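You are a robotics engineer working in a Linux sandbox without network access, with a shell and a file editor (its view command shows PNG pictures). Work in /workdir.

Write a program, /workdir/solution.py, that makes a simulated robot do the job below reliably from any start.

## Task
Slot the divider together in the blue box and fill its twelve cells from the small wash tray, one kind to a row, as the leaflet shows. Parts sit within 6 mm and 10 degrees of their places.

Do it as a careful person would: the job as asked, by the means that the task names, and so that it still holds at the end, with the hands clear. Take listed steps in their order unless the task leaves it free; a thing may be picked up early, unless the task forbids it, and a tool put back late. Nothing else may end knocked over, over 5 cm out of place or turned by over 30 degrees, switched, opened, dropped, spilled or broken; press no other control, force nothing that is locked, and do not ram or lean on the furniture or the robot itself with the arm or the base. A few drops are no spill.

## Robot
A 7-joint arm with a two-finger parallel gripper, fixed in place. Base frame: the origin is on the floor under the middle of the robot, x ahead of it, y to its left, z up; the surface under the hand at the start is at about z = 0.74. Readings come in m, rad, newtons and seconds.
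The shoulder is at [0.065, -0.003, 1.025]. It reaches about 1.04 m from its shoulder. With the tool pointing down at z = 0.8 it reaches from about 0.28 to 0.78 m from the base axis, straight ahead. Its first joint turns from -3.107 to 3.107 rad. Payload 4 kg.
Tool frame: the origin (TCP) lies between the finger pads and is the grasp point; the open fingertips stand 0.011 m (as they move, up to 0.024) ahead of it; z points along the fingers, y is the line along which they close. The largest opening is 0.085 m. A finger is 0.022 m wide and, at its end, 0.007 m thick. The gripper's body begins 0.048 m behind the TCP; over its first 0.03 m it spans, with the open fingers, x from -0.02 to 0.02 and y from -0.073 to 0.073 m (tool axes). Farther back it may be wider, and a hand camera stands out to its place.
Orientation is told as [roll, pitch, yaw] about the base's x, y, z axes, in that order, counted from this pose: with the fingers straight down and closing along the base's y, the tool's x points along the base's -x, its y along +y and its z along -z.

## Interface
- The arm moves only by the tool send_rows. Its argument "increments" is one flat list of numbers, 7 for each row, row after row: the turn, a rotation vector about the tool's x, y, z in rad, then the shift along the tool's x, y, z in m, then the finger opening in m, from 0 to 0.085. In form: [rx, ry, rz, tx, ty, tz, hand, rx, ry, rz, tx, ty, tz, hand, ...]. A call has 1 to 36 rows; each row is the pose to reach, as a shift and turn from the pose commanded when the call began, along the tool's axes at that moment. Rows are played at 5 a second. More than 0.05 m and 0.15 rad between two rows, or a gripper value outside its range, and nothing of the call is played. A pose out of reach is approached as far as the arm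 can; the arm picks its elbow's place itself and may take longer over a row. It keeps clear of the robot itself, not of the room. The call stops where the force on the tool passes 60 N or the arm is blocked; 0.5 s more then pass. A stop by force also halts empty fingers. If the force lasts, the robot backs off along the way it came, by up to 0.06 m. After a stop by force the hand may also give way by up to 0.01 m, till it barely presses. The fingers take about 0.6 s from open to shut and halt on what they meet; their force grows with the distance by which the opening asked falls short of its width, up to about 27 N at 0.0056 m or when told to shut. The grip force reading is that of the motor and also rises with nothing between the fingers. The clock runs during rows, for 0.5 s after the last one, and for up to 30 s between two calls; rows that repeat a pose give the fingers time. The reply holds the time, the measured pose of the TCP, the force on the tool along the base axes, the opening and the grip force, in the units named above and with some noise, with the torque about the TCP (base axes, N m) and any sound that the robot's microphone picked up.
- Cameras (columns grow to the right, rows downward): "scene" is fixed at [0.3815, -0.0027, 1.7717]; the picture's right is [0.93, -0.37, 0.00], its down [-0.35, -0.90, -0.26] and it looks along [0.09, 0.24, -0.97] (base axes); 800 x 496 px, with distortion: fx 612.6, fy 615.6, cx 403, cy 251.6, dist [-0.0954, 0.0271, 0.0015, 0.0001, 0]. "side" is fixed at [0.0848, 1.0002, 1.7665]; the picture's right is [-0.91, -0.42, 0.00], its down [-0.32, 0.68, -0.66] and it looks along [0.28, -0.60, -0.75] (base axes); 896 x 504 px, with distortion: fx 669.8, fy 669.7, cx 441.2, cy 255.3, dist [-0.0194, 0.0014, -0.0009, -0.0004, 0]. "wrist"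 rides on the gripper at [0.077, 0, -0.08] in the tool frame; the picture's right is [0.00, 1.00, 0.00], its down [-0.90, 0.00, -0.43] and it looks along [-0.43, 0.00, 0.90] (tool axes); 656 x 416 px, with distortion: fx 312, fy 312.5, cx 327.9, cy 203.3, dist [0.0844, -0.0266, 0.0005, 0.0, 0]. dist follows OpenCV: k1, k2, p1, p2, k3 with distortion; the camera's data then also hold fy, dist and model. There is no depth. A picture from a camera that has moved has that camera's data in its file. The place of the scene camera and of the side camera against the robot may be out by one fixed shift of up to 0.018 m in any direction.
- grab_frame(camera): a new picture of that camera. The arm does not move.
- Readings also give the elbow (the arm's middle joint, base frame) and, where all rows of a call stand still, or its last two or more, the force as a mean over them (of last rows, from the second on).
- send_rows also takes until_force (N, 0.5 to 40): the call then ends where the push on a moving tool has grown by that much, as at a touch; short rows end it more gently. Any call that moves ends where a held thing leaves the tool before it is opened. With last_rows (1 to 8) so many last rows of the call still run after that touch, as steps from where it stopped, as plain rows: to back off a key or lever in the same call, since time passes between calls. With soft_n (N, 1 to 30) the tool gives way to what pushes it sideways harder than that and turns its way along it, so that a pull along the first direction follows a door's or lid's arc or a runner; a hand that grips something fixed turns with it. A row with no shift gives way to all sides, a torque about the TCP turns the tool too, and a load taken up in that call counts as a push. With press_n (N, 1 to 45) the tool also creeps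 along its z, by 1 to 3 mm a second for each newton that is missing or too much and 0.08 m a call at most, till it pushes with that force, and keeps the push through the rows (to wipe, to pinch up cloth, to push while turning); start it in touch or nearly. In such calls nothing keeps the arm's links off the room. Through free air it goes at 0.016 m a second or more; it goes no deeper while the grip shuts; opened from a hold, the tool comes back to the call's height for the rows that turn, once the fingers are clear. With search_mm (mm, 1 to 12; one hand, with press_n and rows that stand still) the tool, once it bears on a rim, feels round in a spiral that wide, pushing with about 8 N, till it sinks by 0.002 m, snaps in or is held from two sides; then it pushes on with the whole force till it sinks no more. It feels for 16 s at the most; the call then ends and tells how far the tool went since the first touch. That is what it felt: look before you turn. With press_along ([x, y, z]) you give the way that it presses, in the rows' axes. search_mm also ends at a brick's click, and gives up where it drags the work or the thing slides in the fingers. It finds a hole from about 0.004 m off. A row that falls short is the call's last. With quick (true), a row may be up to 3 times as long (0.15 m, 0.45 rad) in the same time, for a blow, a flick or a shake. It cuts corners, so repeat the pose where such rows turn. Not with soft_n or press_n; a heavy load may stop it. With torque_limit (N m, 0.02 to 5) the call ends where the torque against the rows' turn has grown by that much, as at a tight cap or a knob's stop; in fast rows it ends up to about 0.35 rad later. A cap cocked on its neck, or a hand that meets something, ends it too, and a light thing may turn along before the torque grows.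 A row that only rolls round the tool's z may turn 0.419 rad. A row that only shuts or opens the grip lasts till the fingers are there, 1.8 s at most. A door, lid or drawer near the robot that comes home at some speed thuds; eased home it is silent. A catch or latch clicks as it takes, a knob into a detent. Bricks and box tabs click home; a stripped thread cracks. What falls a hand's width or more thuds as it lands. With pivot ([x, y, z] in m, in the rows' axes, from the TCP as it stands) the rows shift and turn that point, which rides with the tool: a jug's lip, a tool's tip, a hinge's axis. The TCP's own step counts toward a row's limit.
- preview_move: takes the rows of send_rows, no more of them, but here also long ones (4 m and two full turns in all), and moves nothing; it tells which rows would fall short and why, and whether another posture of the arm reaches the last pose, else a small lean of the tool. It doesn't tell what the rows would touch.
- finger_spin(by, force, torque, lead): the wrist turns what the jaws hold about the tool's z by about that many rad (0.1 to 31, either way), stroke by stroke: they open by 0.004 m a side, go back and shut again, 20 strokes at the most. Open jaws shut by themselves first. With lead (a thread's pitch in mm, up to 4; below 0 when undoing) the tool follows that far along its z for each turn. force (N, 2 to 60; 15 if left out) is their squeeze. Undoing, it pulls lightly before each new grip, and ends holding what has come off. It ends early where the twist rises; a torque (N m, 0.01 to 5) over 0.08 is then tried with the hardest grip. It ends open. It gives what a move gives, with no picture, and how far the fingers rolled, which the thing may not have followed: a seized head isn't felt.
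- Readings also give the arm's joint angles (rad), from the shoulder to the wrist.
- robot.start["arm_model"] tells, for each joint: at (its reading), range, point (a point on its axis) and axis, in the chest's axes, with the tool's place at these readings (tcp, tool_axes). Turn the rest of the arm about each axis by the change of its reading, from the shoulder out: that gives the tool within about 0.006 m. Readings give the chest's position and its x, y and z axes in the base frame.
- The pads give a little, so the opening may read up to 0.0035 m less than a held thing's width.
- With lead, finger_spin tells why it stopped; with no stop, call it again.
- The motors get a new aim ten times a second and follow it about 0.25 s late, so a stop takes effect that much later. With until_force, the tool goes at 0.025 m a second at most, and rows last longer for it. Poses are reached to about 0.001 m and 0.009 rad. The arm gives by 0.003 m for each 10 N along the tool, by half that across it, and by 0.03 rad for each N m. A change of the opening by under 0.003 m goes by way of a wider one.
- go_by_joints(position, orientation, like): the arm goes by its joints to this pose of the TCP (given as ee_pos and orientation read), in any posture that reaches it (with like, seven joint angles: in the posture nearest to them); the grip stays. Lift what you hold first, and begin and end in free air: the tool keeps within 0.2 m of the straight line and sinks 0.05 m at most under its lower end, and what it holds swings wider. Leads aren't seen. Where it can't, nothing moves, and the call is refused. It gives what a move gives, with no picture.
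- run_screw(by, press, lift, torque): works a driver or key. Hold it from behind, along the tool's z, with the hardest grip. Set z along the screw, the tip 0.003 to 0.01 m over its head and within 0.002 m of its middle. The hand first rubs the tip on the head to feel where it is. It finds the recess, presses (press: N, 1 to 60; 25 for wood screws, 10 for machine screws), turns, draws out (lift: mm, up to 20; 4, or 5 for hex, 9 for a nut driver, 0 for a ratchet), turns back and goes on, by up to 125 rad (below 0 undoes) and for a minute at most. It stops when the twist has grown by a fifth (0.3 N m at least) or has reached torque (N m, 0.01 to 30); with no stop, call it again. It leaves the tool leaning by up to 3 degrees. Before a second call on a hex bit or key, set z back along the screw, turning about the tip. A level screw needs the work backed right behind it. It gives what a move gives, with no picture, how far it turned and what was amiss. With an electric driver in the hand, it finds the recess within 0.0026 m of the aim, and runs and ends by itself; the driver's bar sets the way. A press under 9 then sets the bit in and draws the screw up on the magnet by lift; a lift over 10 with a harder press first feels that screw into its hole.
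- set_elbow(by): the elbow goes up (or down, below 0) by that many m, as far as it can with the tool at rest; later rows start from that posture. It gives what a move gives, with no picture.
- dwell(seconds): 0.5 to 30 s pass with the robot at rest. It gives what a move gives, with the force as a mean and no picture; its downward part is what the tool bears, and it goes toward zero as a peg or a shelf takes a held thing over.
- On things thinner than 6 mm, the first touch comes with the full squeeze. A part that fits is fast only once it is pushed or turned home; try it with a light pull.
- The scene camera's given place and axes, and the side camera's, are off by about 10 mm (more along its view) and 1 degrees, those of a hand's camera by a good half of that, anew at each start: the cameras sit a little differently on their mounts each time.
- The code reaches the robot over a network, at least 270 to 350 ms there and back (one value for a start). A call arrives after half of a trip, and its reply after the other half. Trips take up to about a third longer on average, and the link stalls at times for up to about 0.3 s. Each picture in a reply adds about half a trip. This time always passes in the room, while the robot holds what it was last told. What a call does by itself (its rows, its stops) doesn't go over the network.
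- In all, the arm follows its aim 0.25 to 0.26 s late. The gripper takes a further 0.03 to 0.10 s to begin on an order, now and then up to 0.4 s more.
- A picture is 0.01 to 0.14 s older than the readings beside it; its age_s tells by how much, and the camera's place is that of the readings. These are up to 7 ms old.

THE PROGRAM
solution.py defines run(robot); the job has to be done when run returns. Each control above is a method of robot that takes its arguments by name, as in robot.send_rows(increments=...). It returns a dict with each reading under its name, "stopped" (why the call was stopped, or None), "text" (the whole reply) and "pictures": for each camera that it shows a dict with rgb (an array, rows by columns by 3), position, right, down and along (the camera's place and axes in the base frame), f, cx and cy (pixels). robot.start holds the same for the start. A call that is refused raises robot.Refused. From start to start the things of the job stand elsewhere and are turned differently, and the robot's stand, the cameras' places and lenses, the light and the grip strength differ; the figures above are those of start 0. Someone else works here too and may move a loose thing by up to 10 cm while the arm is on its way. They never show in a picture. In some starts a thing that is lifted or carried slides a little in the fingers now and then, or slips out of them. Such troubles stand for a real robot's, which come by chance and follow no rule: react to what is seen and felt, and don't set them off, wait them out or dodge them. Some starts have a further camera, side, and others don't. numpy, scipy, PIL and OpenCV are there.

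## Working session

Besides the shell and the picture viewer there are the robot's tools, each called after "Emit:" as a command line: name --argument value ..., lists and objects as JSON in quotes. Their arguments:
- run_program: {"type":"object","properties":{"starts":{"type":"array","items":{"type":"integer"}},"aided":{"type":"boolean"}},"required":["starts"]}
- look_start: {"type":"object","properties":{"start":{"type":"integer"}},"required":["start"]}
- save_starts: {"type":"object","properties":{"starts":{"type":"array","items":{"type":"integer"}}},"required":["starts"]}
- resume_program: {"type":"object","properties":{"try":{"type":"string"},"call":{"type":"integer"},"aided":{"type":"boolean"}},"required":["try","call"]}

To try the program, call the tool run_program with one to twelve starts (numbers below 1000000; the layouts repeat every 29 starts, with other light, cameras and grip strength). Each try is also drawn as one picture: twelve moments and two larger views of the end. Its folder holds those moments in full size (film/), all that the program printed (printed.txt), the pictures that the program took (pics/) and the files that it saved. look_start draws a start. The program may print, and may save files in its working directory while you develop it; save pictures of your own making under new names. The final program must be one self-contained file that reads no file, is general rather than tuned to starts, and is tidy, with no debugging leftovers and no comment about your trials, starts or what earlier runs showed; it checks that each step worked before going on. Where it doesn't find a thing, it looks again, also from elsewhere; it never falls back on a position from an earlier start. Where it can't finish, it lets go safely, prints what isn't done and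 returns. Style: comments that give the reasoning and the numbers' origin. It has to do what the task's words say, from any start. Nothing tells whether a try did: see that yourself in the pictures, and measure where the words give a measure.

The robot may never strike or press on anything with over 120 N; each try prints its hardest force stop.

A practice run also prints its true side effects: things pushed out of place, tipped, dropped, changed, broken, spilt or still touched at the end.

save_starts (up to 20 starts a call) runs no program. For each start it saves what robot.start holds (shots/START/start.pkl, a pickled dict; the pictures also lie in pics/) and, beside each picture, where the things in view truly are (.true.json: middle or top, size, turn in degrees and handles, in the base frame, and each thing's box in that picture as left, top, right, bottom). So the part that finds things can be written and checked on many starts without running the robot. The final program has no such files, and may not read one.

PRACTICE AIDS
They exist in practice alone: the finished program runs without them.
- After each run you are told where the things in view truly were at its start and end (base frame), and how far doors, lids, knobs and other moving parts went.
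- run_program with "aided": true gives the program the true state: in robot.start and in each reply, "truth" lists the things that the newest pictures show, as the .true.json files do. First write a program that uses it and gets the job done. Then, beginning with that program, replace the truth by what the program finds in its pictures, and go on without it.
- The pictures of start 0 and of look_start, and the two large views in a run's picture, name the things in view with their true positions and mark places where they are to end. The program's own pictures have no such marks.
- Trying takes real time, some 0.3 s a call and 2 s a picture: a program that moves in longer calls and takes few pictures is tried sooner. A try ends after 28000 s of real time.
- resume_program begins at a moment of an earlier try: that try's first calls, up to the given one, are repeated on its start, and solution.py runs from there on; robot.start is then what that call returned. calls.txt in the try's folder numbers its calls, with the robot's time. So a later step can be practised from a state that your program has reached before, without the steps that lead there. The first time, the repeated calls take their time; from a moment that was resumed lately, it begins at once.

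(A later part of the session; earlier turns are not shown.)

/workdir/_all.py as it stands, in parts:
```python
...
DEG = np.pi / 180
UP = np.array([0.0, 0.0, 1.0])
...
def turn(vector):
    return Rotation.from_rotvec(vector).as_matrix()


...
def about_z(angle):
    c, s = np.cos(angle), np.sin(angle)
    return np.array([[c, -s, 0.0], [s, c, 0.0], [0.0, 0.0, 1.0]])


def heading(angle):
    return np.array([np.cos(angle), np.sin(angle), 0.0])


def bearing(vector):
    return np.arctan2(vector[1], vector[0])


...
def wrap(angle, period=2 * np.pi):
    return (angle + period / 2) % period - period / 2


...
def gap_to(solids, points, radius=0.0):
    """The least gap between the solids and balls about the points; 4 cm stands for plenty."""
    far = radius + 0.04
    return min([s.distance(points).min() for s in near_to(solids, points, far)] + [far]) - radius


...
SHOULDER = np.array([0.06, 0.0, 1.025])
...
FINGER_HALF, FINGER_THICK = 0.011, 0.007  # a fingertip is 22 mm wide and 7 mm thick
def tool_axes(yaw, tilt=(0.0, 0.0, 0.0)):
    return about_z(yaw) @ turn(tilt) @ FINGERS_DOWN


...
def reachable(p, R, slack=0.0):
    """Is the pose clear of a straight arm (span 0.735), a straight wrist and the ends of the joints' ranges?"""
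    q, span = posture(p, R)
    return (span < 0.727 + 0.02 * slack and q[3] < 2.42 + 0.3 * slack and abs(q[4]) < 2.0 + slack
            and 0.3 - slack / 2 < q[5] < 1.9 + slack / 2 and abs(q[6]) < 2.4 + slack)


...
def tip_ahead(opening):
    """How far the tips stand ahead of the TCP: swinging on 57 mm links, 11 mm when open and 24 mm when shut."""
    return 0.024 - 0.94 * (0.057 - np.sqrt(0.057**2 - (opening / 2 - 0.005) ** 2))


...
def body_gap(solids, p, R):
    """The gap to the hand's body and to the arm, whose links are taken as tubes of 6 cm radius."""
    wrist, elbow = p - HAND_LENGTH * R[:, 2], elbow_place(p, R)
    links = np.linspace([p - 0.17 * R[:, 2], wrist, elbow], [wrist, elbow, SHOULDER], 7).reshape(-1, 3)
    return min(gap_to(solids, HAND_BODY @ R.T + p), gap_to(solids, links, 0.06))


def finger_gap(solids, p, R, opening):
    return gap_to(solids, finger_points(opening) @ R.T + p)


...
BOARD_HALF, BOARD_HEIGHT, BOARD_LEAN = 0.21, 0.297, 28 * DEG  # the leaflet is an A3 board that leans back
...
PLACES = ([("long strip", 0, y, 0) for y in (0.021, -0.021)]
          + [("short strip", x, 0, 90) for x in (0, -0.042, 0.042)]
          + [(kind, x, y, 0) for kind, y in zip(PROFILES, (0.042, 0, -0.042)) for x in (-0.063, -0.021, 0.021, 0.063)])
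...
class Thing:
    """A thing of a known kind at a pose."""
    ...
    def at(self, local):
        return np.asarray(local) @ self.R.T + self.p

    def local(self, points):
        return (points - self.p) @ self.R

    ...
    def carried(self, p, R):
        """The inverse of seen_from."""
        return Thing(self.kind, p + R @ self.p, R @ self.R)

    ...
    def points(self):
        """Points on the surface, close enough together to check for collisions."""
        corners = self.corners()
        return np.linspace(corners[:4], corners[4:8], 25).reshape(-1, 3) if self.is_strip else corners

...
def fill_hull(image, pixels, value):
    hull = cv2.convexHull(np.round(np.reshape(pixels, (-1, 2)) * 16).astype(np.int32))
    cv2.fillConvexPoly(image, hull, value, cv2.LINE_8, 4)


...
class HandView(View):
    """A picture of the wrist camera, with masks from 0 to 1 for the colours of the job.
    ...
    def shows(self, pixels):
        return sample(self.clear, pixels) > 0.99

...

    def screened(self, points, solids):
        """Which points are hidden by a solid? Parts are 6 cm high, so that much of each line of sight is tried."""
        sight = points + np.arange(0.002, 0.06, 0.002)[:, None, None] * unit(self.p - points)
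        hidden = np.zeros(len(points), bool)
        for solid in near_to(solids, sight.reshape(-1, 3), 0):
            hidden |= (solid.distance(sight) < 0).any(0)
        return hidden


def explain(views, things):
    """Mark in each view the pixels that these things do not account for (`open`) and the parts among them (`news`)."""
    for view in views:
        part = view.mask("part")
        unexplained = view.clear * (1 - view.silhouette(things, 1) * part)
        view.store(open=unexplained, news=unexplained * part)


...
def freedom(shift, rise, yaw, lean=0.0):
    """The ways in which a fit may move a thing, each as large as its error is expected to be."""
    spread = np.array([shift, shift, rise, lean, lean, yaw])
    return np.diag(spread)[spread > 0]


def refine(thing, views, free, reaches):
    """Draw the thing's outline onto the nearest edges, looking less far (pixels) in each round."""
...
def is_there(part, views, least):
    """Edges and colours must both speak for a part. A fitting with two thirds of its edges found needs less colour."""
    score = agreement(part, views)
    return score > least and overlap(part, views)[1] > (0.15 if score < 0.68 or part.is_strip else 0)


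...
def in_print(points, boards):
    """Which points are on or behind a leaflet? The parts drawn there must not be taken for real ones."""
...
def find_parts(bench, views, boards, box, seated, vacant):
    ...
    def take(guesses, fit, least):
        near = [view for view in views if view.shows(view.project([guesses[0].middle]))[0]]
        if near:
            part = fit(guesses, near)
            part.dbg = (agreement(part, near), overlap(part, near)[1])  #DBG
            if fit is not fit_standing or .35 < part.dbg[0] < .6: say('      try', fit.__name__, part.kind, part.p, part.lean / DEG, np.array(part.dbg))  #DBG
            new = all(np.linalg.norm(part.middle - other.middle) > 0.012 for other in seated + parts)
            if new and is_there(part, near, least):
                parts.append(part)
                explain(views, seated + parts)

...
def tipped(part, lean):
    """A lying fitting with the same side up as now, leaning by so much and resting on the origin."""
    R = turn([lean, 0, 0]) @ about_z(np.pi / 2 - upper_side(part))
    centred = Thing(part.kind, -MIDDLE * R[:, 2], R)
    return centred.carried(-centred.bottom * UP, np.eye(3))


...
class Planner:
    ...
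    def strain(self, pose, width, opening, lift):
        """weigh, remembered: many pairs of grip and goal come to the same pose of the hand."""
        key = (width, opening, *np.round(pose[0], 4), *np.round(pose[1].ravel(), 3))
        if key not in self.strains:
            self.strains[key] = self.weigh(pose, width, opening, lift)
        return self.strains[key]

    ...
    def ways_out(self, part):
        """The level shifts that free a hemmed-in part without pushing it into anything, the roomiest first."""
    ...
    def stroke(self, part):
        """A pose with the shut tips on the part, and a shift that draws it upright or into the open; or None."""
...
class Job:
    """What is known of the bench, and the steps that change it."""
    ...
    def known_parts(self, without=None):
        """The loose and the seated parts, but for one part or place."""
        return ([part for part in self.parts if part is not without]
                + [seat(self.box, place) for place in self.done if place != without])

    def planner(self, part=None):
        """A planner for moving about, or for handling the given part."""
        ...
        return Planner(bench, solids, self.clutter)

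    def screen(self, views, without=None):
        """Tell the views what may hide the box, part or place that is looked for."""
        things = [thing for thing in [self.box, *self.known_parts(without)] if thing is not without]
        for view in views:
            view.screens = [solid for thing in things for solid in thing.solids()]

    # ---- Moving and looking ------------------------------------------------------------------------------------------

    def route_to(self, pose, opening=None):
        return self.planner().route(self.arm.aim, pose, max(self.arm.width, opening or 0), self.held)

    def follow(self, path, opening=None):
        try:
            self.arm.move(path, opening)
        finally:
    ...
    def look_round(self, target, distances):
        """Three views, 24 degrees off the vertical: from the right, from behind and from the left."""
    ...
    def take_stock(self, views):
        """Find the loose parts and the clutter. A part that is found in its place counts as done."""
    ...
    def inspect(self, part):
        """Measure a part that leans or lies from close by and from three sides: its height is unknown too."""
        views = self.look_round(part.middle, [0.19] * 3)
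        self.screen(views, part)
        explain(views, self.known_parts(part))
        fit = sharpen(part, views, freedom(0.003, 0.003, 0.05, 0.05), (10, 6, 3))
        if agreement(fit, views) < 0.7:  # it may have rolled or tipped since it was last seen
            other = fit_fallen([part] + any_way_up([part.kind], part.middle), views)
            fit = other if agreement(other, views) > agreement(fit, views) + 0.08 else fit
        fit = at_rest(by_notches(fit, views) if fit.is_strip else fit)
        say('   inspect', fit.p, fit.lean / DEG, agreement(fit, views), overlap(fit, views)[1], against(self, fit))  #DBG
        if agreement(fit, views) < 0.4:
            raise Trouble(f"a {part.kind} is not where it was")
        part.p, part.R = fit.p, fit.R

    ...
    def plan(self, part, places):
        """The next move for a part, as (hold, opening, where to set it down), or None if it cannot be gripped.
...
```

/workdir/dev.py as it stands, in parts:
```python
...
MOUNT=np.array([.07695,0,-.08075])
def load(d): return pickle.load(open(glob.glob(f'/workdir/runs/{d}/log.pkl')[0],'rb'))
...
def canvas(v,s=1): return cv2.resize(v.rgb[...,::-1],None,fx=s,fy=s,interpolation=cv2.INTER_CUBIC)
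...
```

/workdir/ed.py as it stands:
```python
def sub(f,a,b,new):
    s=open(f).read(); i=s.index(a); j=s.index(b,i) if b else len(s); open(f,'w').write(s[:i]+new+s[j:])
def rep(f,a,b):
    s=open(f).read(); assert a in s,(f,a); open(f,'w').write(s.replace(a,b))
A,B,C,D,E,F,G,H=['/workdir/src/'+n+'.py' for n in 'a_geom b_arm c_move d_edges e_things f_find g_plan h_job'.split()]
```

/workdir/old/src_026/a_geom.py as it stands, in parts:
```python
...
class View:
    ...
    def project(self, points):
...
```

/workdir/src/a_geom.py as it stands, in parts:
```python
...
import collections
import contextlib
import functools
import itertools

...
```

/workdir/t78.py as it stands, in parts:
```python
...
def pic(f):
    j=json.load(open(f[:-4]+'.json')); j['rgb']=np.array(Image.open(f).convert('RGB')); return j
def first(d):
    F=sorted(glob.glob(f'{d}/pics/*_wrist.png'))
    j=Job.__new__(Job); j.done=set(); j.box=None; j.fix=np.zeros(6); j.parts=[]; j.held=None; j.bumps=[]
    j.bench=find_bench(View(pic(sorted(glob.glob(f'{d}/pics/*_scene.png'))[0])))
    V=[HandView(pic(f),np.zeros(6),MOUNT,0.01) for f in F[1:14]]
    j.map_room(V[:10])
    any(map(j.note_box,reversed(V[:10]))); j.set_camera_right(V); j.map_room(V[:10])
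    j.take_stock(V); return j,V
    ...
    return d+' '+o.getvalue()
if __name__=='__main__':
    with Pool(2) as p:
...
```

```bash
cd /workdir && sed -n 1,140p src/g_plan.py; sed -n 166,201p src/g_plan.py; sed -n 243,303p src/g_plan.py
```

```text
# ======================================================================================================================
# Grips
# ======================================================================================================================

TALLEST = 0.066  # a hose tail in the tray or in the box
CARRY_Z = BENCH_Z + TALLEST + 0.016  # a carried part stays above this
FALLEN = 25 * DEG  # a part that leans by more than this counts as lying
RELEASE = 0.008  # opening by 4 mm a side frees a part and still clears its neighbours in the box


def hand_for(held, goal):
    """The pose of the hand that brings a held part to the goal."""
    R = goal.R @ held.R.T
    return goal.p - R @ held.p, R


def lift_for(thing):
    return max(CARRY_Z - thing.bottom, 0.04)


class Hold(Thing):
    """A part as it sits in the tool frame, made from the tool's pose (p, R) in the part's frame.

    `width` is what the pads close on. With a `sweep`, the fingers meet a lying strip at that angle to its faces,
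    at the opening `span`, and the strip swings up between them as they close.
    """

    def __init__(self, kind, p, R, width, sweep=0.0):
        super().__init__(kind, -p @ R, R.T)
        self.width, self.sweep = width, sweep
        self.span = width + STRIP_HEIGHT * np.sin(sweep)

    def closing(self, part, share=0.0):
        """Pose and opening after this share of the closing. In a sweep, the hand moves so that one tip stands still."""
        swung = Thing(part.kind, part.p, part.R @ turn([-np.sign(part.R[2, 1]) * self.sweep, 0, 0]))
        p, R = hand_for(self, swung)
        gap = self.span + share * (self.width - self.span)
        aside = np.sign(R[:, 1] @ part.R[:, 2]) * (gap - self.width) / 2
        return (p + R @ [0, aside, tip_ahead(self.width) - tip_ahead(gap)], R), gap


def top_grips(part, lowest, sweep=0.0):
    """Grips from a part's top, with the lowest corner of the tips at this height over its foot.

    The hand may pitch in the plane of its pads, to keep off a wall or the leaflet or to reach farther.
    """
    if part.is_strip:
        pitches, azimuths = (0, 10, -10, 20, -20, 28, -28), (0, 180)
    else:
        pitches, azimuths = (0, 12, -12, 24, -24, 33, 41, 48), range(0, 360, 15)
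    width, holds = GRIP_WIDTH[part.kind], []
    for pitch, azimuth in np.array(list(itertools.product(pitches, azimuths))) * DEG:
        R = tool_axes(azimuth) @ turn([0, pitch, 0])
        sin, cos = abs(np.sin(pitch)), np.cos(pitch)
        pad = [-0.007 * np.sin(pitch), 0, tip_ahead(width) - 0.004]  # the spot on the pads that meets the part's axis
        height = lowest + 0.004 * cos + (FINGER_HALF - 0.007 * sin) * sin
        holds.append(Hold(part.kind, height * UP - R @ pad, R, width, sweep))
    return holds


def scoop_grips(strip):
    """Grips that raise a strip lying across the box, the tips 3 mm past its edge. Much steeper, friction locks it."""
    return [held for sweep in (45 * DEG, 52 * DEG) for held in top_grips(strip, -0.003, sweep)]


def grip_at(kind, tip, y, z, width):
    """A grip given by the point between the tips and by the tool's y and z, all in the part's frame."""
    return Hold(kind, tip - tip_ahead(width) * z, np.c_[np.cross(y, z), y, z], width)


def upper_side(part):
    """The angle about a lying fitting's axis that faces up."""
    return bearing(part.R[2])


def tipped(part, lean):
    """A lying fitting with the same side up as now, leaning by so much and resting on the origin."""
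    R = turn([lean, 0, 0]) @ about_z(np.pi / 2 - upper_side(part))
    centred = Thing(part.kind, -MIDDLE * R[:, 2], R)
    return centred.carried(-centred.bottom * UP, np.eye(3))


def lying_grips(part, pitches, by_foot=False):
    """Grips across a lying fitting's top (46 mm from its foot) or thread; pitch is the fingers' angle to its axis."""
    height = part.at(0.046 * UP)[2] - part.bottom
    width = 2 * THREAD[0] if by_foot else GRIP_WIDTH[part.kind]
    holds = []
    for pitch, roll, side in itertools.product(np.array(pitches) * DEG, np.array([0, 18, -18]) * DEG, (1, -1)):
        sin, cos, outward = np.sin(pitch), np.cos(pitch), heading(upper_side(part) + roll)
        if by_foot:  # the fingers end 2 mm short of the hexagon
            tip = (0.012 - FINGER_HALF * sin) * UP - 0.006 * sin * outward
        else:  # the tips go 5 to 9 mm past the axis, as far as the bench allows
            depth = np.clip(height - 0.0025 - 0.024 * abs(roll), 0.005, 0.009)
            along = 0.046 - FINGER_HALF * sin * np.clip(3 * cos, -1, 1)
            tip = along * UP + (FINGER_HALF * abs(cos) - depth) * outward
        holds.append(grip_at(part.kind, tip, side * np.cross(UP, outward), -cos * UP - sin * outward, width))
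    return holds


def end_grips(part):
    """Grips on the two ends of a lying fitting, for one that has no room at its sides."""
    length = PROFILES[part.kind][-1][2]
    holds = []
    for roll, side in itertools.product(np.arange(-45, 46, 15) * DEG, (1, -1)):
        z = -heading(upper_side(part) + roll)
        holds.append(grip_at(part.kind, length / 2 * UP + 0.005 * (1 - abs(roll)) * z, side * UP, z, length))
    return holds


def flat_grips(strip):
    """Grips on the two long edges of a lying strip, the tips level with its lower edge."""
    face = np.array([0, np.sign(strip.R[2, 1]), 0])
    roll = np.clip(np.arctan2(strip.R[2, 2], abs(strip.R[2, 1])), -25 * DEG, 25 * DEG)
    outward, across = np.cos(roll) * face + np.sin(roll) * UP, np.cos(roll) * UP - np.sin(roll) * face
    end = STRIP_HALF[strip.kind] - 0.007
    ways = [*itertools.product(np.array([0, 15, -15, 30, -30]) * DEG, (0, 0.025, -0.025)), (0, end), (0, -end)]
    holds = []
    for (pitch, along), side in itertools.product(ways, (1, -1)):
        depth = 0.0005 + STRIP_HEIGHT / 2 * abs(np.sin(roll)) - FINGER_HALF * abs(np.sin(pitch))
        tip = [along, 0, STRIP_HEIGHT / 2] - depth * outward
        z = [np.sin(pitch), 0, 0] - np.cos(pitch) * outward
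        holds.append(grip_at(strip.kind, tip, side * across, z, STRIP_HEIGHT))
    return holds


# ======================================================================================================================
# Planning
# ======================================================================================================================

def room_solids(bench):
    """The bench (always first), the walls at its right and back, and the robot's own pedestal and camera mast."""
    return [Solid(bench.at([-1, 0.3, -0.1]), bench.R, [1.1, 0.3, 0.1]),
            Solid(bench.at([0.5, 0, 0]), bench.R, [0.5, 3, 3]),
            Solid(bench.at([0, BENCH_DEPTH + 0.5, 0]), bench.R, [3, 0.5, 3]),
            Solid([0.04, 0.04, 0.64], np.eye(3), [0.13, 0.18, 0.1]),
            Solid([-0.055, 0.17, 1.3], np.eye(3), [0.02, 0.02, 0.6], True)]


        _, roll, down = pose[1][2]
        coming = [(*backed_off(pose, distance), opening) for distance in (0.007, 0.014, 0.021) if abs(roll) > 0.1]
        closing = [(*pose, gap) for gap in np.arange(width + 0.001, opening, 0.009)]
        if any(finger_gap(self.solids[1:], *stage) <= 0.0004 for stage in coming + closing):
            return np.inf
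        # Each term comes to a few points where it gets awkward: tight gaps, a strained arm, a leaning hand.
        q, span = posture(*above)
        return (0.04 / body + 0.004 / fingers + 3 * (finger_gap([self.clutter.bulk], *pose, opening) < 0.002)
                + 0.2 * q[6] ** 2 + 0.2 * q[4] ** 2 + 2 * ramp(span, 0.69, 0.73) + 3 * ramp(q[5], 0.6, 0.3)
                + 3 * (1 + down) + 4 * abs(roll))

    def picks(self, part, holds):
        """The grips that can be taken on the part, as (cost, hold, opening), the cheapest first."""
        options = []
        for held in holds:
            sweeping = (held.closing(part, share) for share in (0.25, 0.5, 0.75, 1) if held.sweep)
            if any(finger_gap(self.solids, *pose, gap) <= 0.001 for pose, gap in sweeping):
                continue
            # A strip is best held at its middle. The fingers come with 10 mm to spare a side, or 4.5 mm at need.
            awkward = 30 * abs(held.middle[0]) * part.is_strip + 20 * held.sweep
            for opening, penalty in ((held.span + 0.02, 0), (held.span + 0.009, 1.5)):
                cost = self.strain(held.closing(part)[0], held.span, opening, lift_for(part)) + penalty + awkward
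                if cost < np.inf:
                    options.append((cost, held, opening))
                    break
        return sorted(options, key=lambda option: option[0])

    def ease(self, part, holds):
        return min([cost for cost, _, _ in self.picks(part, holds)] + [np.inf])

    def best_goal(self, held, goals, extra=0):
        """The cheapest of the goals for a held part, as (cost, goal)."""
        costs = np.add([self.strain(hand_for(held, goal), held.width, held.width + RELEASE, lift_for(goal))
                        for goal in goals], extra)
        return (costs.min(), goals[costs.argmin()]) if goals else (np.inf, None)

        return [goal for goal in goals if self.is_free(goal)]

    def bench_beds(self, part):
        """The ways to lay a lying part on bare bench, each with the cost of raising it from there."""
        if part.is_strip:
            beds = self.on_free_spots(laid_flat(part, -STRIP_HEIGHT / 2 * heading(0), heading(0)))
            return {bed: 0 for bed in beds if self.is_free(bed)}
        radius, _, length, _ = PROFILES[part.kind][-1]  # it rests on a flat of its hexagon and on the rim of its top
        lying = tipped(part, np.arctan2(length - HEXAGON[2], radius - HEX_RADIUS * np.cos(30 * DEG)))
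        stands = self.stands(part)
        raising = [held for held in lying_grips(lying, (46, 54, 62)) if self.best_goal(held, stands)[0] < np.inf]
        return {bed: self.ease(bed, raising) for bed in self.on_free_spots(lying)}

    def rim_beds(self, strip, box):
        """The ways to lay a flat strip across the box, each with a cost. On the bench no finger gets under it.

        A long strip bridges the rim and can be scooped up from there. A short one is laid over the long ones, best
        with its notched edge 20 degrees down: the notches drop over them and it swings upright.
        """
        beds = {}
        for way, x in itertools.product((0, 180), (0.009, -0.033)):  # 9 mm past a slot, clear of the slots' ribs
            for skew in (0, 20, -20) if strip.kind == "long strip" else (0,):
                towards = heading(box.yaw + (way + skew) * DEG)
                bed = laid_flat(strip, box.at(BOX_HEIGHT * UP) + x * towards, towards)
                if strip.kind == "long strip":
                    beds[bed] = self.ease(bed, scoop_grips(bed))
                else:
                    beds[bed] = 10
                    beds[bed.moved(np.r_[0.004 * towards - 0.001 * UP, 20 * DEG * np.cross(towards, UP)])] = 0
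        return {bed: cost for bed, cost in beds.items() if cost < np.inf}

    def ways_out(self, part):
        """The level shifts that free a hemmed-in part without pushing it into anything, the roomiest first."""
        solids, points = self.solids[1:], part.points()
        around = np.vstack([points, part.at(0.04 * UP) + prism(0.03, 0, 0)])  # with room for fingers at its top
        least = min(gap_to(solids, points), 0.002) - 0.001
        shifts = [length * heading(angle * DEG) for angle in range(0, 360, 15) for length in (0.025, 0.045)]
        shifts = [shift for shift in shifts
                  if all(gap_to(solids, points + share * shift) > least for share in (0.1, 0.2, 0.4, 0.6, 0.8))]
        return sorted(shifts, key=lambda shift: -gap_to(solids, points + shift) - gap_to(solids, around + shift))[:6]

    def leanings(self, target):
        """The ways in which a leaning hand gets farther: away from the shoulder, and towards the side wall."""
        return unit((target - SHOULDER) * [1, 1, 0]), self.bench.R[:, 0]

    def stroke(self, part):
        """A pose with the shut tips on the part, and a shift that draws it upright or into the open; or None."""
        if not part.is_strip and part.lean < 50 * DEG:
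            top, shifts = max(part.corners(), key=lambda point: point[2]), [-0.012 * unit(part.R[:, 2] * [1, 1, 0])]
        else:  # on the middle of a strip, or on a fitting's hexagon
            top = part.at(0.019 * UP) + UP * (STRIP_THICK / 2 if part.is_strip else 0.016)
            shifts = self.ways_out(part)
        swings = np.array(sorted(range(-120, 121, 30), key=abs)) * DEG
        for shift, towards, lean, swing in itertools.product(shifts, self.leanings(top), (0, 15, 30, 45), swings):
            R = turn(lean * DEG * np.cross(towards, UP)) @ tool_axes(bearing(top) + np.pi + swing)
            lowest_corner = [*np.clip(-5 * R[2, :2], -1, 1) * [FINGER_HALF, FINGER_THICK], tip_ahead(0)]
            p = top - R @ lowest_corner
            if max(self.strain((p + share * shift, R), 0.0, 0.0, 0.08) for share in (0, 0.5, 1)) < np.inf:
                return (p, R), shift
        return None
```

```bash
cd /workdir && cat > t84.py <<'E'
from t78 import *
d='runs/048_start5819'
j,V=first(d)
pickle.dump((j.fix,[(t.kind,t.p,t.R) for t in [j.bench,j.box,*j.boards]]),open('v/5819.pkl','wb'))
F=sorted(glob.glob(f'{d}/pics/*_wrist.png'))
# views of the leaflet's sides
b=j.boards[0]
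ims=[]
for n in ('534','690'):
    f=[f for f in F if f[-13:-10]==n][0]; v=HandView(pic(f),j.fix,MOUNT,.01); ims.append(canvas(v,1.4))
L=sorted(F,key=lambda f:abs(b.local(np.array(json.load(open(f[:-4]+'.json'))['position']))[0]+.42))[:2]
for f in L: ims.append(canvas(HandView(pic(f),j.fix,MOUNT,.01),1.4))
print(L)
cv2.imwrite('v/a.png',np.vstack([np.hstack(ims[:2]),np.hstack(ims[2:])]))
print([(f[-13:-10]) for f in F if abs(j.bench.local(np.array(json.load(open(f[:-4]+'.json'))['position']))[0]+.9)<.06])
E
./py t84.py
```

```text
SURVEY done 0 parts {'red nipple': 4, 'green coupling': 4, 'hose tail': 4, 'long strip': 2, 'short strip': 3} []
['runs/048_start5819/pics/522_wrist.png', 'runs/048_start5819/pics/487_wrist.png']
['014', '360', '391', '425', '456', '487', '522', '553', '585', '615', '645', '676', '710', '750']
```

View /workdir/v/a.png

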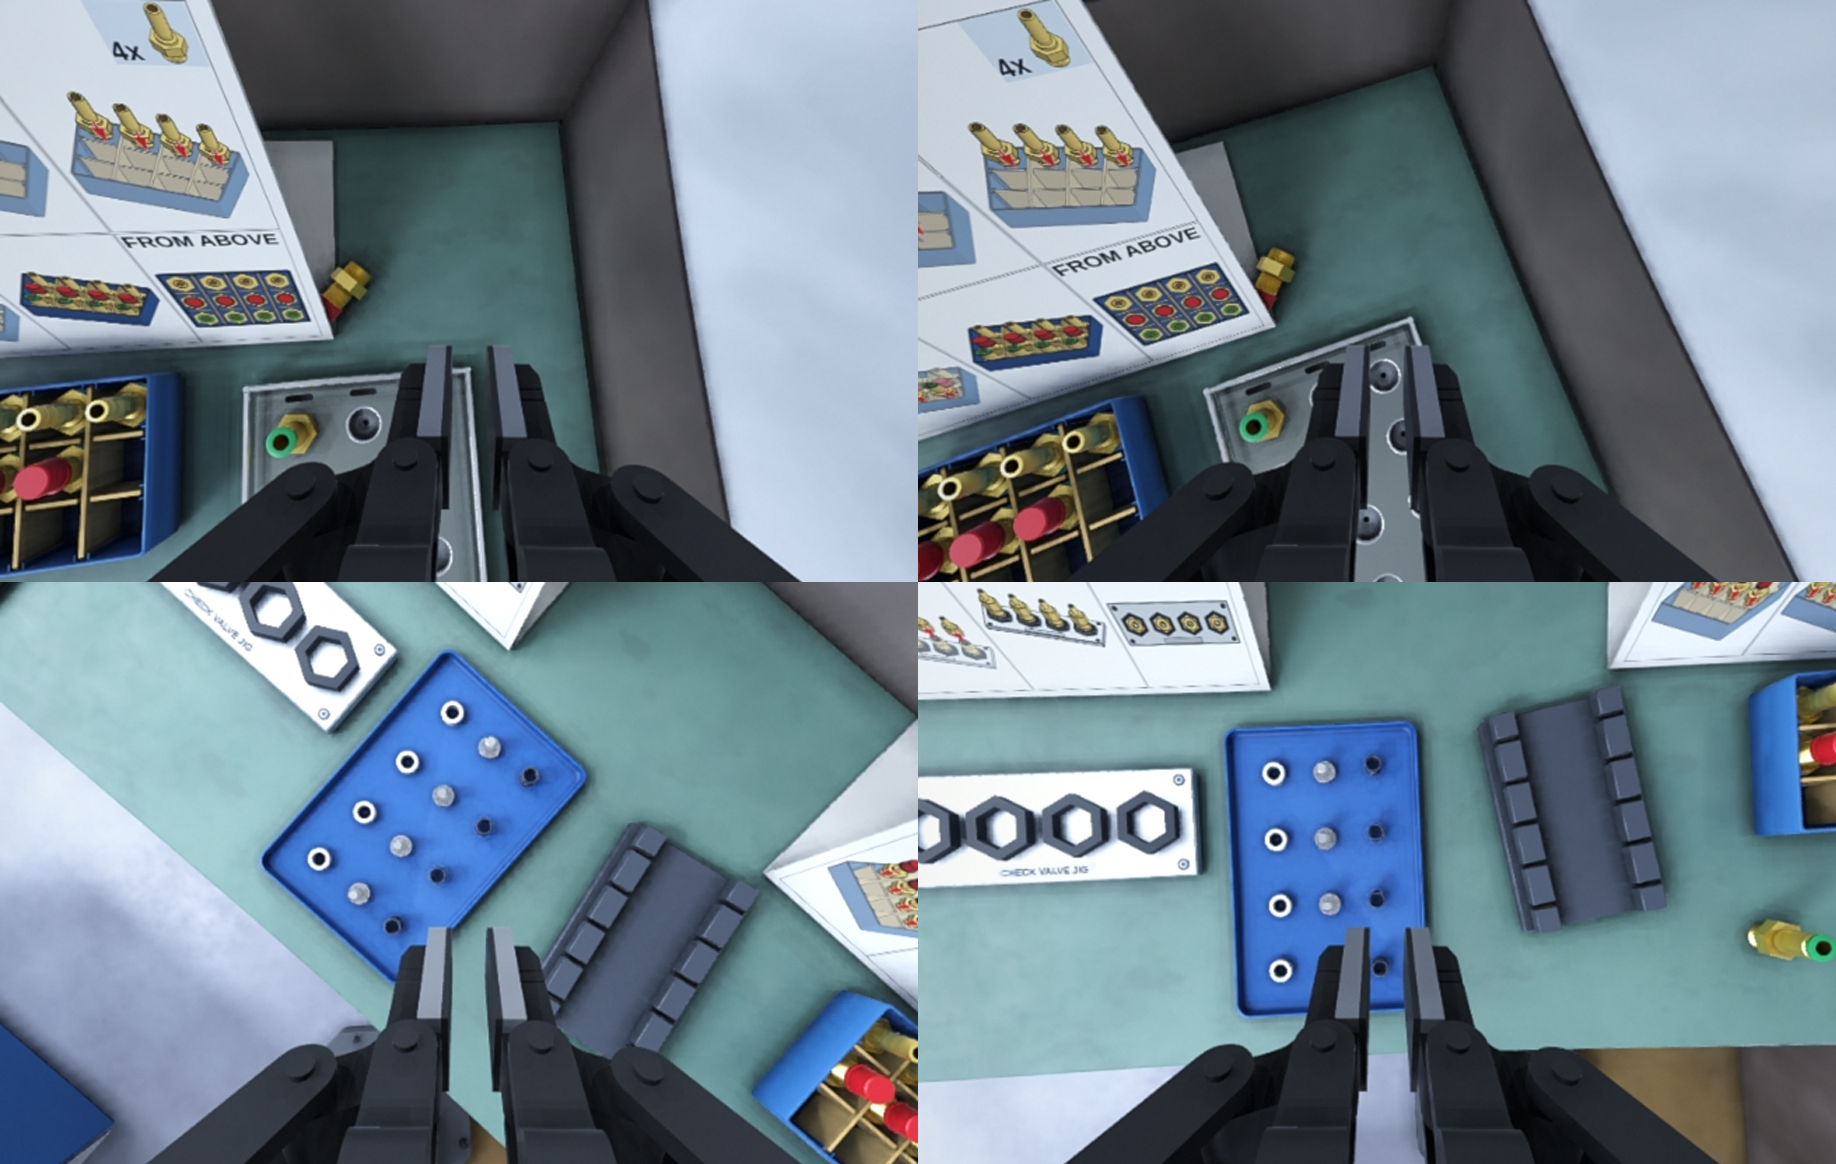

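```bash
cd /workdir && cat > t85.py <<'E'
from t78 import *
d='runs/048_start5819'
F=sorted(glob.glob(f'{d}/pics/*_wrist.png')); N=[f[-13:-10] for f in F]
def job():
    fix,T=pickle.load(open('v/5819.pkl','rb'))
    j=Job.__new__(Job); j.fix=fix; j.bench,j.box,*j.boards=[Thing(*t) for t in T]; j.parts=[]; j.held=None; j.bumps=[]; j.effort=0; j.random=np.random.default_rng(0)
    j.done=set(PLACES[:12]); return j
def survey(n):
    j=job(); k=N.index(n)-2
    V=[HandView(pic(f),j.fix,MOUNT,.01) for f in F[k:k+13]]
    j.box=refine(j.box,V[-3:],freedom(.005,0,.05),(6,3))
    j.take_stock(V); return j,V
def one(n):
    o=io.StringIO()
    with contextlib.redirect_stdout(o):
        j,V=survey(n)
    return n+'\n'+o.getvalue()
if __name__=='__main__':
    with Pool(2) as p:
        for r in p.imap(one,['360', '391', '425', '456', '487', '522', '553', '585', '615', '645', '676', '710', '750']): print(r,end='')
E
./py t85.py
```

```text
360
      try fit_fallen red nipple [0.85 0.32 0.76] 151.502 [0.44 0.04]
      try fit_fallen red nipple [0.74 0.42 0.81] 88.793 [0.34 0.19]
      try fit_fallen red nipple [0.84 0.32 0.79] 150.903 [0.44 0.05]
SURVEY done 12 parts {'green coupling': 4} []
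391
      try fit_standing long strip [0.06 0.84 0.75] 0.0 [ 0.47 -0.47]
      try fit_fallen red nipple [0.85 0.32 0.78] 154.809 [0.49 0.08]
      try fit_fallen red nipple [0.71 0.46 0.83] 132.953 [0.41 0.26]
SURVEY done 12 parts {'green coupling': 4, 'red nipple': 1} [('red nipple', 133)]
425
      try fit_fallen red nipple [0.84 0.32 0.78] 153.711 [ 0.37 -0.02]
      try fit_fallen red nipple [0.74 0.42 0.81] 123.325 [0.34 0.25]
      try fit_fallen red nipple [0.64 0.51 0.83] 149.827 [ 0.28 -0.34]
SURVEY done 12 parts {'green coupling': 4} []
456
      try fit_standing long strip [0.04 0.86 0.75] 0.0 [ 0.47 -0.44]
      try fit_fallen red nipple [0.84 0.32 0.78] 151.506 [0.38 0.11]
      try fit_fallen red nipple [0.73 0.43 0.82] 114.923 [0.35 0.24]
SURVEY done 12 parts {'green coupling': 4} []
487
      try fit_fallen red nipple [0.86 0.32 0.77] 162.019 [0.53 0.3 ]
SURVEY done 12 parts {'green coupling': 4, 'red nipple': 1} [('red nipple', 162)]
522
      try fit_fallen red nipple [0.84 0.32 0.77] 155.12 [ 0.35 -0.04]
      try fit_fallen red nipple [0.71 0.46 0.83] 129.17 [0.37 0.25]
      try fit_fallen red nipple [0.67 0.53 0.75] 26.648 [ 0.34 -0.34]
SURVEY done 12 parts {'green coupling': 4} []
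553
      try fit_standing long strip [0.05 0.85 0.75] 0.0 [ 0.47 -0.44]
      try fit_fallen red nipple [0.85 0.33 0.77] 151.691 [0.39 0.03]
      try fit_fallen red nipple [0.73 0.43 0.81] 141.127 [0.34 0.34]
      try fit_fallen red nipple [0.64 0.52 0.81] 151.265 [ 0.41 -0.26]
SURVEY done 12 parts {'green coupling': 4} []
585
      try fit_fallen red nipple [0.85 0.33 0.77] 160.712 [ 0.37 -0.07]
      try fit_fallen red nipple [0.74 0.42 0.8 ] 73.69 [0.33 0.25]
SURVEY done 12 parts {'green coupling': 4} []
615
      try fit_fallen red nipple [0.85 0.33 0.77] 156.197 [0.46 0.06]
      try fit_fallen red nipple [0.73 0.43 0.82] 116.809 [0.35 0.23]
      try fit_fallen red nipple [0.31 0.33 0.78] 141.885 [0.25 0.07]
SURVEY done 12 parts {'green coupling': 4} []
645
      try fit_fallen red nipple [0.84 0.32 0.78] 142.52 [0.38 0.09]
      try fit_fallen red nipple [0.73 0.43 0.83] 138.64 [0.33 0.3 ]
      try fit_fallen red nipple [0.84 0.32 0.78] 141.243 [0.38 0.07]
SURVEY done 12 parts {'green coupling': 4} []
676
      try fit_standing long strip [0.04 0.85 0.75] 0.0 [ 0.48 -0.43]
      try fit_fallen red nipple [0.85 0.32 0.78] 154.854 [0.49 0.09]
      try fit_fallen red nipple [0.74 0.42 0.8 ] 79.636 [0.37 0.25]
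      try fit_fallen red nipple [0.85 0.32 0.78] 153.467 [0.52 0.09]
      try fit_fallen red nipple [0.64 0.52 0.81] 152.396 [ 0.44 -0.3 ]
      try fit_fallen red nipple [0.55 0.44 0.74] 0.37 [ 0.83 -0.84]
SURVEY done 12 parts {'green coupling': 4} []
710
      try fit_fallen red nipple [0.85 0.32 0.78] 152.232 [0.53 0.1 ]
      try fit_fallen red nipple [0.7  0.46 0.83] 126.507 [0.45 0.24]
SURVEY done 12 parts {'green coupling': 4, 'red nipple': 1} [('red nipple', 127)]
750
      try fit_fallen red nipple [0.84 0.33 0.77] 145.589 [ 0.39 -0.02]
      try fit_fallen red nipple [0.71 0.46 0.83] 130.523 [0.4  0.25]
SURVEY done 12 parts {'green coupling': 4, 'red nipple': 1} [('red nipple', 131)]
```

```bash
cd /workdir && head -32 src/a_geom.py && cat > /tmp/e.py <<'E'
from ed import *
rep(A,"import contextlib\n","import contextlib\nimport copy\n")
rep(D,'''    def screened(self, points, solids):''','''    def past(self, boards, point):
        """A copy for looking at a point: a leaflet that stands farther forward hides it, and its print misleads."""
        view = copy.copy(self)
        x, z = np.mgrid[-BOARD_HALF:BOARD_HALF:85j, 0:BOARD_HEIGHT:60j].reshape(2, -1)
        for board in boards:
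            pixels = self.project(board.at(np.c_[x, 0 * x, z]))
            pixels = pixels[(abs(pixels - self.centre) < self.centre + 60).all(1)]  # farther out they are held back
            if board.local(point)[1] > 0 and len(pixels):
                beside = np.ones((self.height, self.width), np.uint8)
                fill_hull(beside, pixels, 0)
                view.clear, view.masks = view.clear * beside, {**view.masks, "open": view.masks["open"] * beside}
        return view

    def screened(self, points, solids):''')
rep(F,'''        near = [view for view in views if view.shows(view.project([guesses[0].middle]))[0]]
        if near:
''','''        near = (view.past(boards, guesses[0].middle) for view in views)
        near = [view for view in near if view.shows(view.project([guesses[0].middle]))[0]]
        if near:
''')
rep(F,"            if new and is_there(part, near, least):","            if new and not in_print(part.middle, boards) and is_there(part, near, least):")
rep(H,'''    # ---- Moving and looking''','''    def single_out(self, part, views):
        """The views, with all else that is known set aside."""
        self.screen(views, part)
        explain(views, self.known_parts(part))
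        return [view.past(self.boards, part.middle) for view in views]

    # ---- Moving and looking''')
rep(H,'''        views = self.look_round(part.middle, [0.19] * 3)
        self.screen(views, part)
        explain(views, self.known_parts(part))
''','''        views = self.single_out(part, self.look_round(part.middle, [0.19] * 3))
''')
rep(H,'''        self.screen(views, part)
        explain(views, self.known_parts(part))
        if part.is_strip:
''','''        views = self.single_out(part, views)
        if part.is_strip:
''')
E
./py /tmp/e.py; ./py t85.py
```

```text
"""Slot the divider together in the blue box and fill its twelve cells.

The leaflet's order is kept: two long strips, three short strips, a row of hose tails at the
back, a row of red nipples in the middle and a row of green couplings in front.

* The fixed camera may be out by 2 cm, so it only serves to find the bench. All else is measured
  with the wrist camera, by fitting the known shapes of the things to edges in its pictures.
* Grips and paths are checked against a model of what was seen: walls, leaflet, box and parts.
* Every part is looked at again just before it is taken, and the box just before it is entered.
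  Near things the hand moves under a force guard. A part counts as done once the box's floor
  was felt under it and it was seen in its place.
* Any surprise raises Trouble. The hand then puts back what it holds and surveys the bench anew.

Units are m, rad and N. A pose is a pair (p, R): a place, and a matrix whose columns are the axes.
"""
import collections
import contextlib
import functools
import itertools

import cv2
import numpy as np
from scipy import ndimage
from scipy.optimize import least_squares
from scipy.spatial.transform import Rotation


class Trouble(Exception):
    """What was seen or felt is not what the plan expected."""


# ======================================================================================================================
360
      try fit_fallen red nipple [0.87 0.33 0.75] 91.203 [0.94 0.87]
SURVEY done 12 parts {'green coupling': 4, 'red nipple': 1} [('red nipple', 91)]
391
      try fit_standing hose tail [0.86 0.33 0.74] 0.0 [0.37 0.4 ]
      try fit_standing long strip [0.06 0.84 0.75] 0.0 [ 0.47 -0.47]
      try fit_fallen red nipple [0.87 0.33 0.75] 90.988 [0.99 0.87]
SURVEY done 12 parts {'green coupling': 4, 'red nipple': 1} [('red nipple', 91)]
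425
      try fit_standing hose tail [0.86 0.33 0.74] 0.0 [0.37 0.34]
      try fit_fallen red nipple [0.87 0.33 0.75] 88.151 [0.97 0.86]
SURVEY done 12 parts {'green coupling': 4, 'red nipple': 1} [('red nipple', 88)]
456
      try fit_standing hose tail [0.86 0.33 0.74] 0.0 [0.39 0.62]
      try fit_standing long strip [0.04 0.86 0.75] 0.0 [ 0.47 -0.44]
      try fit_fallen red nipple [0.87 0.33 0.75] 90.401 [0.94 0.87]
SURVEY done 12 parts {'green coupling': 4, 'red nipple': 1} [('red nipple', 90)]
487
      try fit_standing hose tail [0.86 0.33 0.74] 0.0 [0.35 0.48]
      try fit_fallen red nipple [0.87 0.33 0.75] 90.319 [0.94 0.88]
SURVEY done 12 parts {'green coupling': 4, 'red nipple': 1} [('red nipple', 90)]
522
      try fit_fallen red nipple [0.87 0.33 0.75] 91.848 [0.92 0.88]
SURVEY done 12 parts {'green coupling': 4, 'red nipple': 1} [('red nipple', 92)]
553
      try fit_standing long strip [0.05 0.85 0.75] 0.0 [ 0.47 -0.44]
      try fit_fallen red nipple [0.87 0.33 0.75] 91.023 [0.99 0.88]
SURVEY done 12 parts {'green coupling': 4, 'red nipple': 1} [('red nipple', 91)]
585
      try fit_standing hose tail [0.86 0.33 0.74] 0.0 [0.52 0.67]
      try fit_fallen red nipple [0.87 0.33 0.75] 90.518 [0.95 0.87]
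SURVEY done 12 parts {'green coupling': 4, 'red nipple': 1} [('red nipple', 91)]
615
      try fit_standing hose tail [0.86 0.33 0.74] 0.0 [0.4  0.58]
      try fit_fallen red nipple [0.87 0.33 0.75] 89.125 [0.95 0.88]
SURVEY done 12 parts {'green coupling': 4, 'red nipple': 1} [('red nipple', 89)]
645
      try fit_fallen red nipple [0.87 0.33 0.75] 89.893 [0.96 0.88]
SURVEY done 12 parts {'green coupling': 4, 'red nipple': 1} [('red nipple', 90)]
676
      try fit_standing long strip [0.04 0.85 0.75] 0.0 [ 0.48 -0.43]
      try fit_fallen red nipple [0.87 0.33 0.75] 92.55 [0.97 0.87]
SURVEY done 12 parts {'green coupling': 4, 'red nipple': 1} [('red nipple', 93)]
710
      try fit_standing hose tail [0.86 0.33 0.74] 0.0 [0.36 0.48]
      try fit_fallen red nipple [0.87 0.33 0.75] 87.436 [0.95 0.87]
SURVEY done 12 parts {'green coupling': 4, 'red nipple': 1} [('red nipple', 87)]
750
      try fit_standing hose tail [0.86 0.33 0.74] 0.0 [0.36 0.58]
      try fit_fallen red nipple [0.87 0.33 0.76] 94.107 [0.98 0.88]
SURVEY done 12 parts {'green coupling': 4, 'red nipple': 1} [('red nipple', 94)]
```

```bash
cd /workdir && cat > /tmp/e.py <<'E'
from ed import *
sub(D,'    def past(self, boards, point):','    def screened(self, points, solids):','''    def past(self, boards, point):
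        """A copy for looking at a point, with those leaflets blanked out that stand farther forward than it."""
        view = copy.copy(self)
        x, z = np.mgrid[-BOARD_HALF:BOARD_HALF:85j, 0:BOARD_HEIGHT:60j].reshape(2, -1)
        sheets = [self.project(board.at(np.c_[x, 0 * x, z])) for board in boards if board.local(point)[1] > 0]
        for pixels in sheets:
            pixels = pixels[(abs(pixels - self.centre) < self.centre + 60).all(1)]  # as far as the lens model holds
            if len(pixels):
                beside = np.ones((self.height, self.width), np.uint8)
                fill_hull(beside, pixels, 0)
                view.clear, view.masks = view.clear * beside, {**view.masks, "open": view.masks["open"] * beside}
        return view

''')
E
./py /tmp/e.py; grep -n "def past" -A16 src/d_edges.py | tail -5; cat > t86.py <<'E'
from t85 import *
for n in ('360','425','676'):
    j,V=survey(n); part=[p for p in j.parts if p.kind=='red nipple'][0]; b=j.boards[0]
    print('foot',b.local(part.p)*1e3,'hex',b.local(part.at(.019*UP))*1e3,'top',b.local(part.at(.058*UP))*1e3)
    t=time.time(); print('plan',j.plan(part,[PLACES[12]]),time.time()-t)
    pl=j.planner(part); print('ways',np.array(pl.ways_out(part))@j.bench.R*1e3)
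    t=time.time(); s=pl.stroke(part); print('stroke',s and (s[0][1][:,2]@j.bench.R,s[1]@j.bench.R*1e3),time.time()-t)
E
./py t86.py
```

```text
302-
303-    def screened(self, points, solids):
304-        """Which points are hidden by a solid? Parts are 6 cm high, so that much of each line of sight is tried."""
305-        sight = points + np.arange(0.002, 0.06, 0.002)[:, None, None] * unit(self.p - points)
306-        hidden = np.zeros(len(points), bool)
      try fit_fallen red nipple [0.87 0.33 0.75] 91.203 [0.94 0.87]
SURVEY done 12 parts {'green coupling': 4, 'red nipple': 1} [('red nipple', 91)]
foot [233.61  41.29  35.19] hex [220.66  29.2   28.31] top [194.09   4.4   14.19]
plan None 7.045260667800903
ways [[ 45.    -0.01   0.  ]
 [ 43.46 -11.66   0.  ]
 [ 38.97 -22.51   0.  ]
 [ 31.81 -31.83   0.  ]
 [ 22.49 -38.98   0.  ]
 [ 11.64 -43.47   0.  ]]
stroke None 0.7219774723052979
      try fit_standing hose tail [0.86 0.33 0.74] 0.0 [0.37 0.34]
      try fit_fallen red nipple [0.87 0.33 0.75] 88.151 [0.97 0.86]
SURVEY done 12 parts {'green coupling': 4, 'red nipple': 1} [('red nipple', 88)]
foot [232.92  40.15  35.95] hex [220.39  27.27  29.8 ] top [194.67   0.82  17.16]
plan None 7.218271493911743
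ways [[ 45.    -0.01   0.  ]
 [ 43.46 -11.66   0.  ]
 [ 43.47  11.64   0.  ]
 [ 38.97 -22.51   0.  ]
 [ 31.81 -31.83   0.  ]
 [ 22.49 -38.98   0.  ]]
stroke None 0.690833330154419
      try fit_standing long strip [0.04 0.85 0.75] 0.0 [ 0.48 -0.43]
      try fit_fallen red nipple [0.87 0.33 0.75] 92.55 [0.97 0.87]
SURVEY done 12 parts {'green coupling': 4, 'red nipple': 1} [('red nipple', 93)]
foot [233.66  42.46  34.47] hex [220.66  30.65  27.23] top [193.97   6.4   12.38]
plan None 6.974422931671143
ways [[ 45.    -0.01   0.  ]
 [ 43.46 -11.66   0.  ]
 [ 38.97 -22.51   0.  ]
 [ 31.81 -31.83   0.  ]
 [ 22.49 -38.98   0.  ]
 [ 11.64 -43.47   0.  ]]
stroke None 0.7149207592010498
```

```bash
cd /workdir && cat > t87.py <<'E'
from t85 import *
j,V=survey('360'); part=[p for p in j.parts if p.kind=='red nipple'][0]; b=j.boards[0]
pl=j.planner(part); shifts=pl.ways_out(part)
for name,top in (('hex',part.at(.019*UP)+.016*UP),('thread',part.at(.007*UP)+.012*UP)):
  for a in range(-60,91,30):
    row=[]
    for lean in (0,15,25,35,45,55):
        towards=heading(bearing(top-SHOULDER)+a*DEG); ok=[]
        for swing in range(-120,121,30):
            R = turn(lean * DEG * np.cross(towards, UP)) @ tool_axes(bearing(top) + np.pi + swing*DEG)
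            p = top - R @ [*np.clip(-5 * R[2, :2], -1, 1) * [FINGER_HALF, FINGER_THICK], tip_ahead(0)]
            if reachable(p,R): ok.append((round(1e3*min(finger_gap(pl.solids,p,R,0.),body_gap(pl.everything,p,R))),swing,sum(max(pl.strain((p + share * shift, R), 0.0, 0.0, 0.08) for share in (0, 0.5, 1)) < np.inf for shift in shifts).item()))
        row.append(max(ok) if ok else None)
    print(name,a,row)
E
./py t87.py
```

```text
      try fit_fallen red nipple [0.87 0.33 0.75] 91.203 [0.94 0.87]
SURVEY done 12 parts {'green coupling': 4, 'red nipple': 1} [('red nipple', 91)]
hex -60 [None, None, None, None, None, None]Traceback (most recent call last):
  File "/workdir/t87.py", line 12, in <module>
    if reachable(p,R): ok.append((round(1e3*min(finger_gap(pl.solids,p,R,0.),body_gap(pl.everything,p,R))),swing,sum(max(pl.strain((p + share * shift, R), 0.0, 0.0, 0.08) for share in (0, 0.5, 1)) < np.inf for shift in shifts).item()))
                                                                                                                 ^^^^^^^^^^^^^^^^^^^^^^^^^^^^^^^^^^^^^^^^^^^^^^^^^^^^^^^^^^^^^^^^^^^^^^^^^^^^^^^^^^^^^^^^^^^^^^^^^^^^^^^^^^^^^^^^^^^^^^
AttributeError: 'int' object has no attribute 'item'
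```

```bash
cd /workdir && sed -i 's/swing,sum(max/swing,int(sum(max/; s/for shift in shifts).item()))/for shift in shifts))))/' t87.py && ./py t87.py
```

```text
      try fit_fallen red nipple [0.87 0.33 0.75] 91.203 [0.94 0.87]
SURVEY done 12 parts {'green coupling': 4, 'red nipple': 1} [('red nipple', 91)]
hex -60 [None, None, None, None, None, None]
hex -30 [None, None, None, (-9, -90, 0), (-20, 0, 0), (-18, 120, 0)]
hex 0 [None, None, (-4, 90, 0), (-1, 120, 0), None, None]
hex 30 [None, None, None, (1, -30, 5), (3, -30, 0), (2, 30, 0)]
hex 60 [None, None, None, None, None, None]
hex 90 [None, None, None, None, None, None]
thread -60 [None, None, None, None, None, None]
thread -30 [None, None, None, (-11, -90, 0), (-13, -90, 0), (-27, 120, 0)]
thread 0 [None, None, None, (-4, 90, 0), None, None]
thread 30 [None, None, None, (1, 60, 0), (3, 60, 6), (0, 60, 0)]
thread 60 [None, None, None, None, None, None]
thread 90 [None, None, None, None, None, None]
```

```bash
cd /workdir && cat > t88.py <<'E'
from t85 import *
with contextlib.redirect_stdout(io.StringIO()): j,V=survey('360')
real=[p for p in j.parts if p.kind=='red nipple'][0]; j.parts.remove(real); del V
def sample_part(k):
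    if k==0: return real
    r=np.random.default_rng(k)
    while True:
        base=Thing('red nipple',np.zeros(3),turn([97*DEG,0,0]))
        part=tipped(base,97*DEG).carried(j.bench.at([r.uniform(-.28,-.02),r.uniform(.33,.5),0]),about_z(r.uniform(0,6.3)))
        if gap_to(j.planner().everything[1:],part.points()+.003*UP)>0: return part
def sim(k):
    part=sample_part(k); j.parts.append(part); t=time.process_time()
    s=f'{k} {j.bench.local(part.middle)[:2]} r {np.linalg.norm((part.middle-SHOULDER)[:2]):.2f} dir {wrap(bearing(part.R[:,2])-bearing(part.middle-SHOULDER))/DEG:.0f}: '; ok=False
    for n in range(8):
        if j.plan(part,[PLACES[12]]): ok=True; break
        st=j.planner(part).stroke(part)
        if not st: break
        part.p=part.p+st[1]; s+=str((st[1]@j.bench.R*1e3)[:2].round().astype(int))
    j.parts.remove(part)
    return ok,s+(' OK' if ok else ' STUCK')+f' {time.process_time()-t:.0f}s'
if __name__=='__main__':
    with Pool(2) as p: R=p.map(sim,range(40),1)
    print('\n'.join(r[1] for r in R if not r[0] or ': [' in r[1])); print(sum(r[0] for r in R))
E
time ./py t88.py
```

```text
0 [-0.22  0.39] r 0.86 dir 159:  STUCK 8s
1 [-0.15  0.49] r 0.98 dir -59:  STUCK 7s
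2 [-0.11  0.43] r 0.94 dir -53: [-6 24] STUCK 14s
4 [-0.03  0.42] r 0.97 dir -111:  STUCK 7s
5 [-0.07  0.47] r 0.99 dir 80:  STUCK 7s
7 [-0.12  0.48] r 0.98 dir 171:  STUCK 7s
8 [-0.07  0.48] r 1.00 dir 34:  STUCK 7s
9 [-0.05  0.38] r 0.92 dir 115: [-12  22][-6 24] STUCK 20s
10 [-0.03  0.37] r 0.92 dir -162:  STUCK 7s
11 [-0.12  0.39] r 0.90 dir 78: [18 18][18 18][-18  18] STUCK 27s
13 [-0.06  0.48] r 1.01 dir -173:  STUCK 7s
16 [-0.13  0.4 ] r 0.91 dir -74: [18 18][18 18][-22  13] STUCK 29s
17 [-0.06  0.36] r 0.90 dir 99: [-6 24][ 0 25][-12  22] STUCK 28s
18 [-0.18  0.45] r 0.93 dir -10:  STUCK 8s
19 [-0.17  0.49] r 0.97 dir -13:  STUCK 8s
20 [-0.14  0.4 ] r 0.90 dir -83:  STUCK 8s
23 [-0.1   0.44] r 0.95 dir -61: [-22  13] STUCK 15s
24 [-0.15  0.43] r 0.92 dir 96: [18 18][ -6 -24][18 18][-18 -18][18 18][-18 -18][18 18][-18 -18] STUCK 57s
25 [-0.18  0.33] r 0.82 dir -39: [23 39] OK 15s
27 [-0.1   0.38] r 0.90 dir -62: [ 6 24][ 0 25][-18  18] STUCK 29s
28 [-0.06  0.48] r 1.01 dir 170:  STUCK 8s
29 [-0.18  0.39] r 0.88 dir -102: [24 -6] OK 15s
32 [-0.2   0.45] r 0.92 dir -122:  STUCK 8s
33 [-0.16  0.43] r 0.91 dir -143:  STUCK 8s
36 [-0.18  0.45] r 0.93 dir 73:  STUCK 8s
37 [-0.1   0.44] r 0.96 dir -82:  STUCK 7s
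39 [-0.15  0.42] r 0.91 dir -60:  STUCK 8s
15
real	3m44.779s
user	7m12.813s
sys	0m0.247s
```

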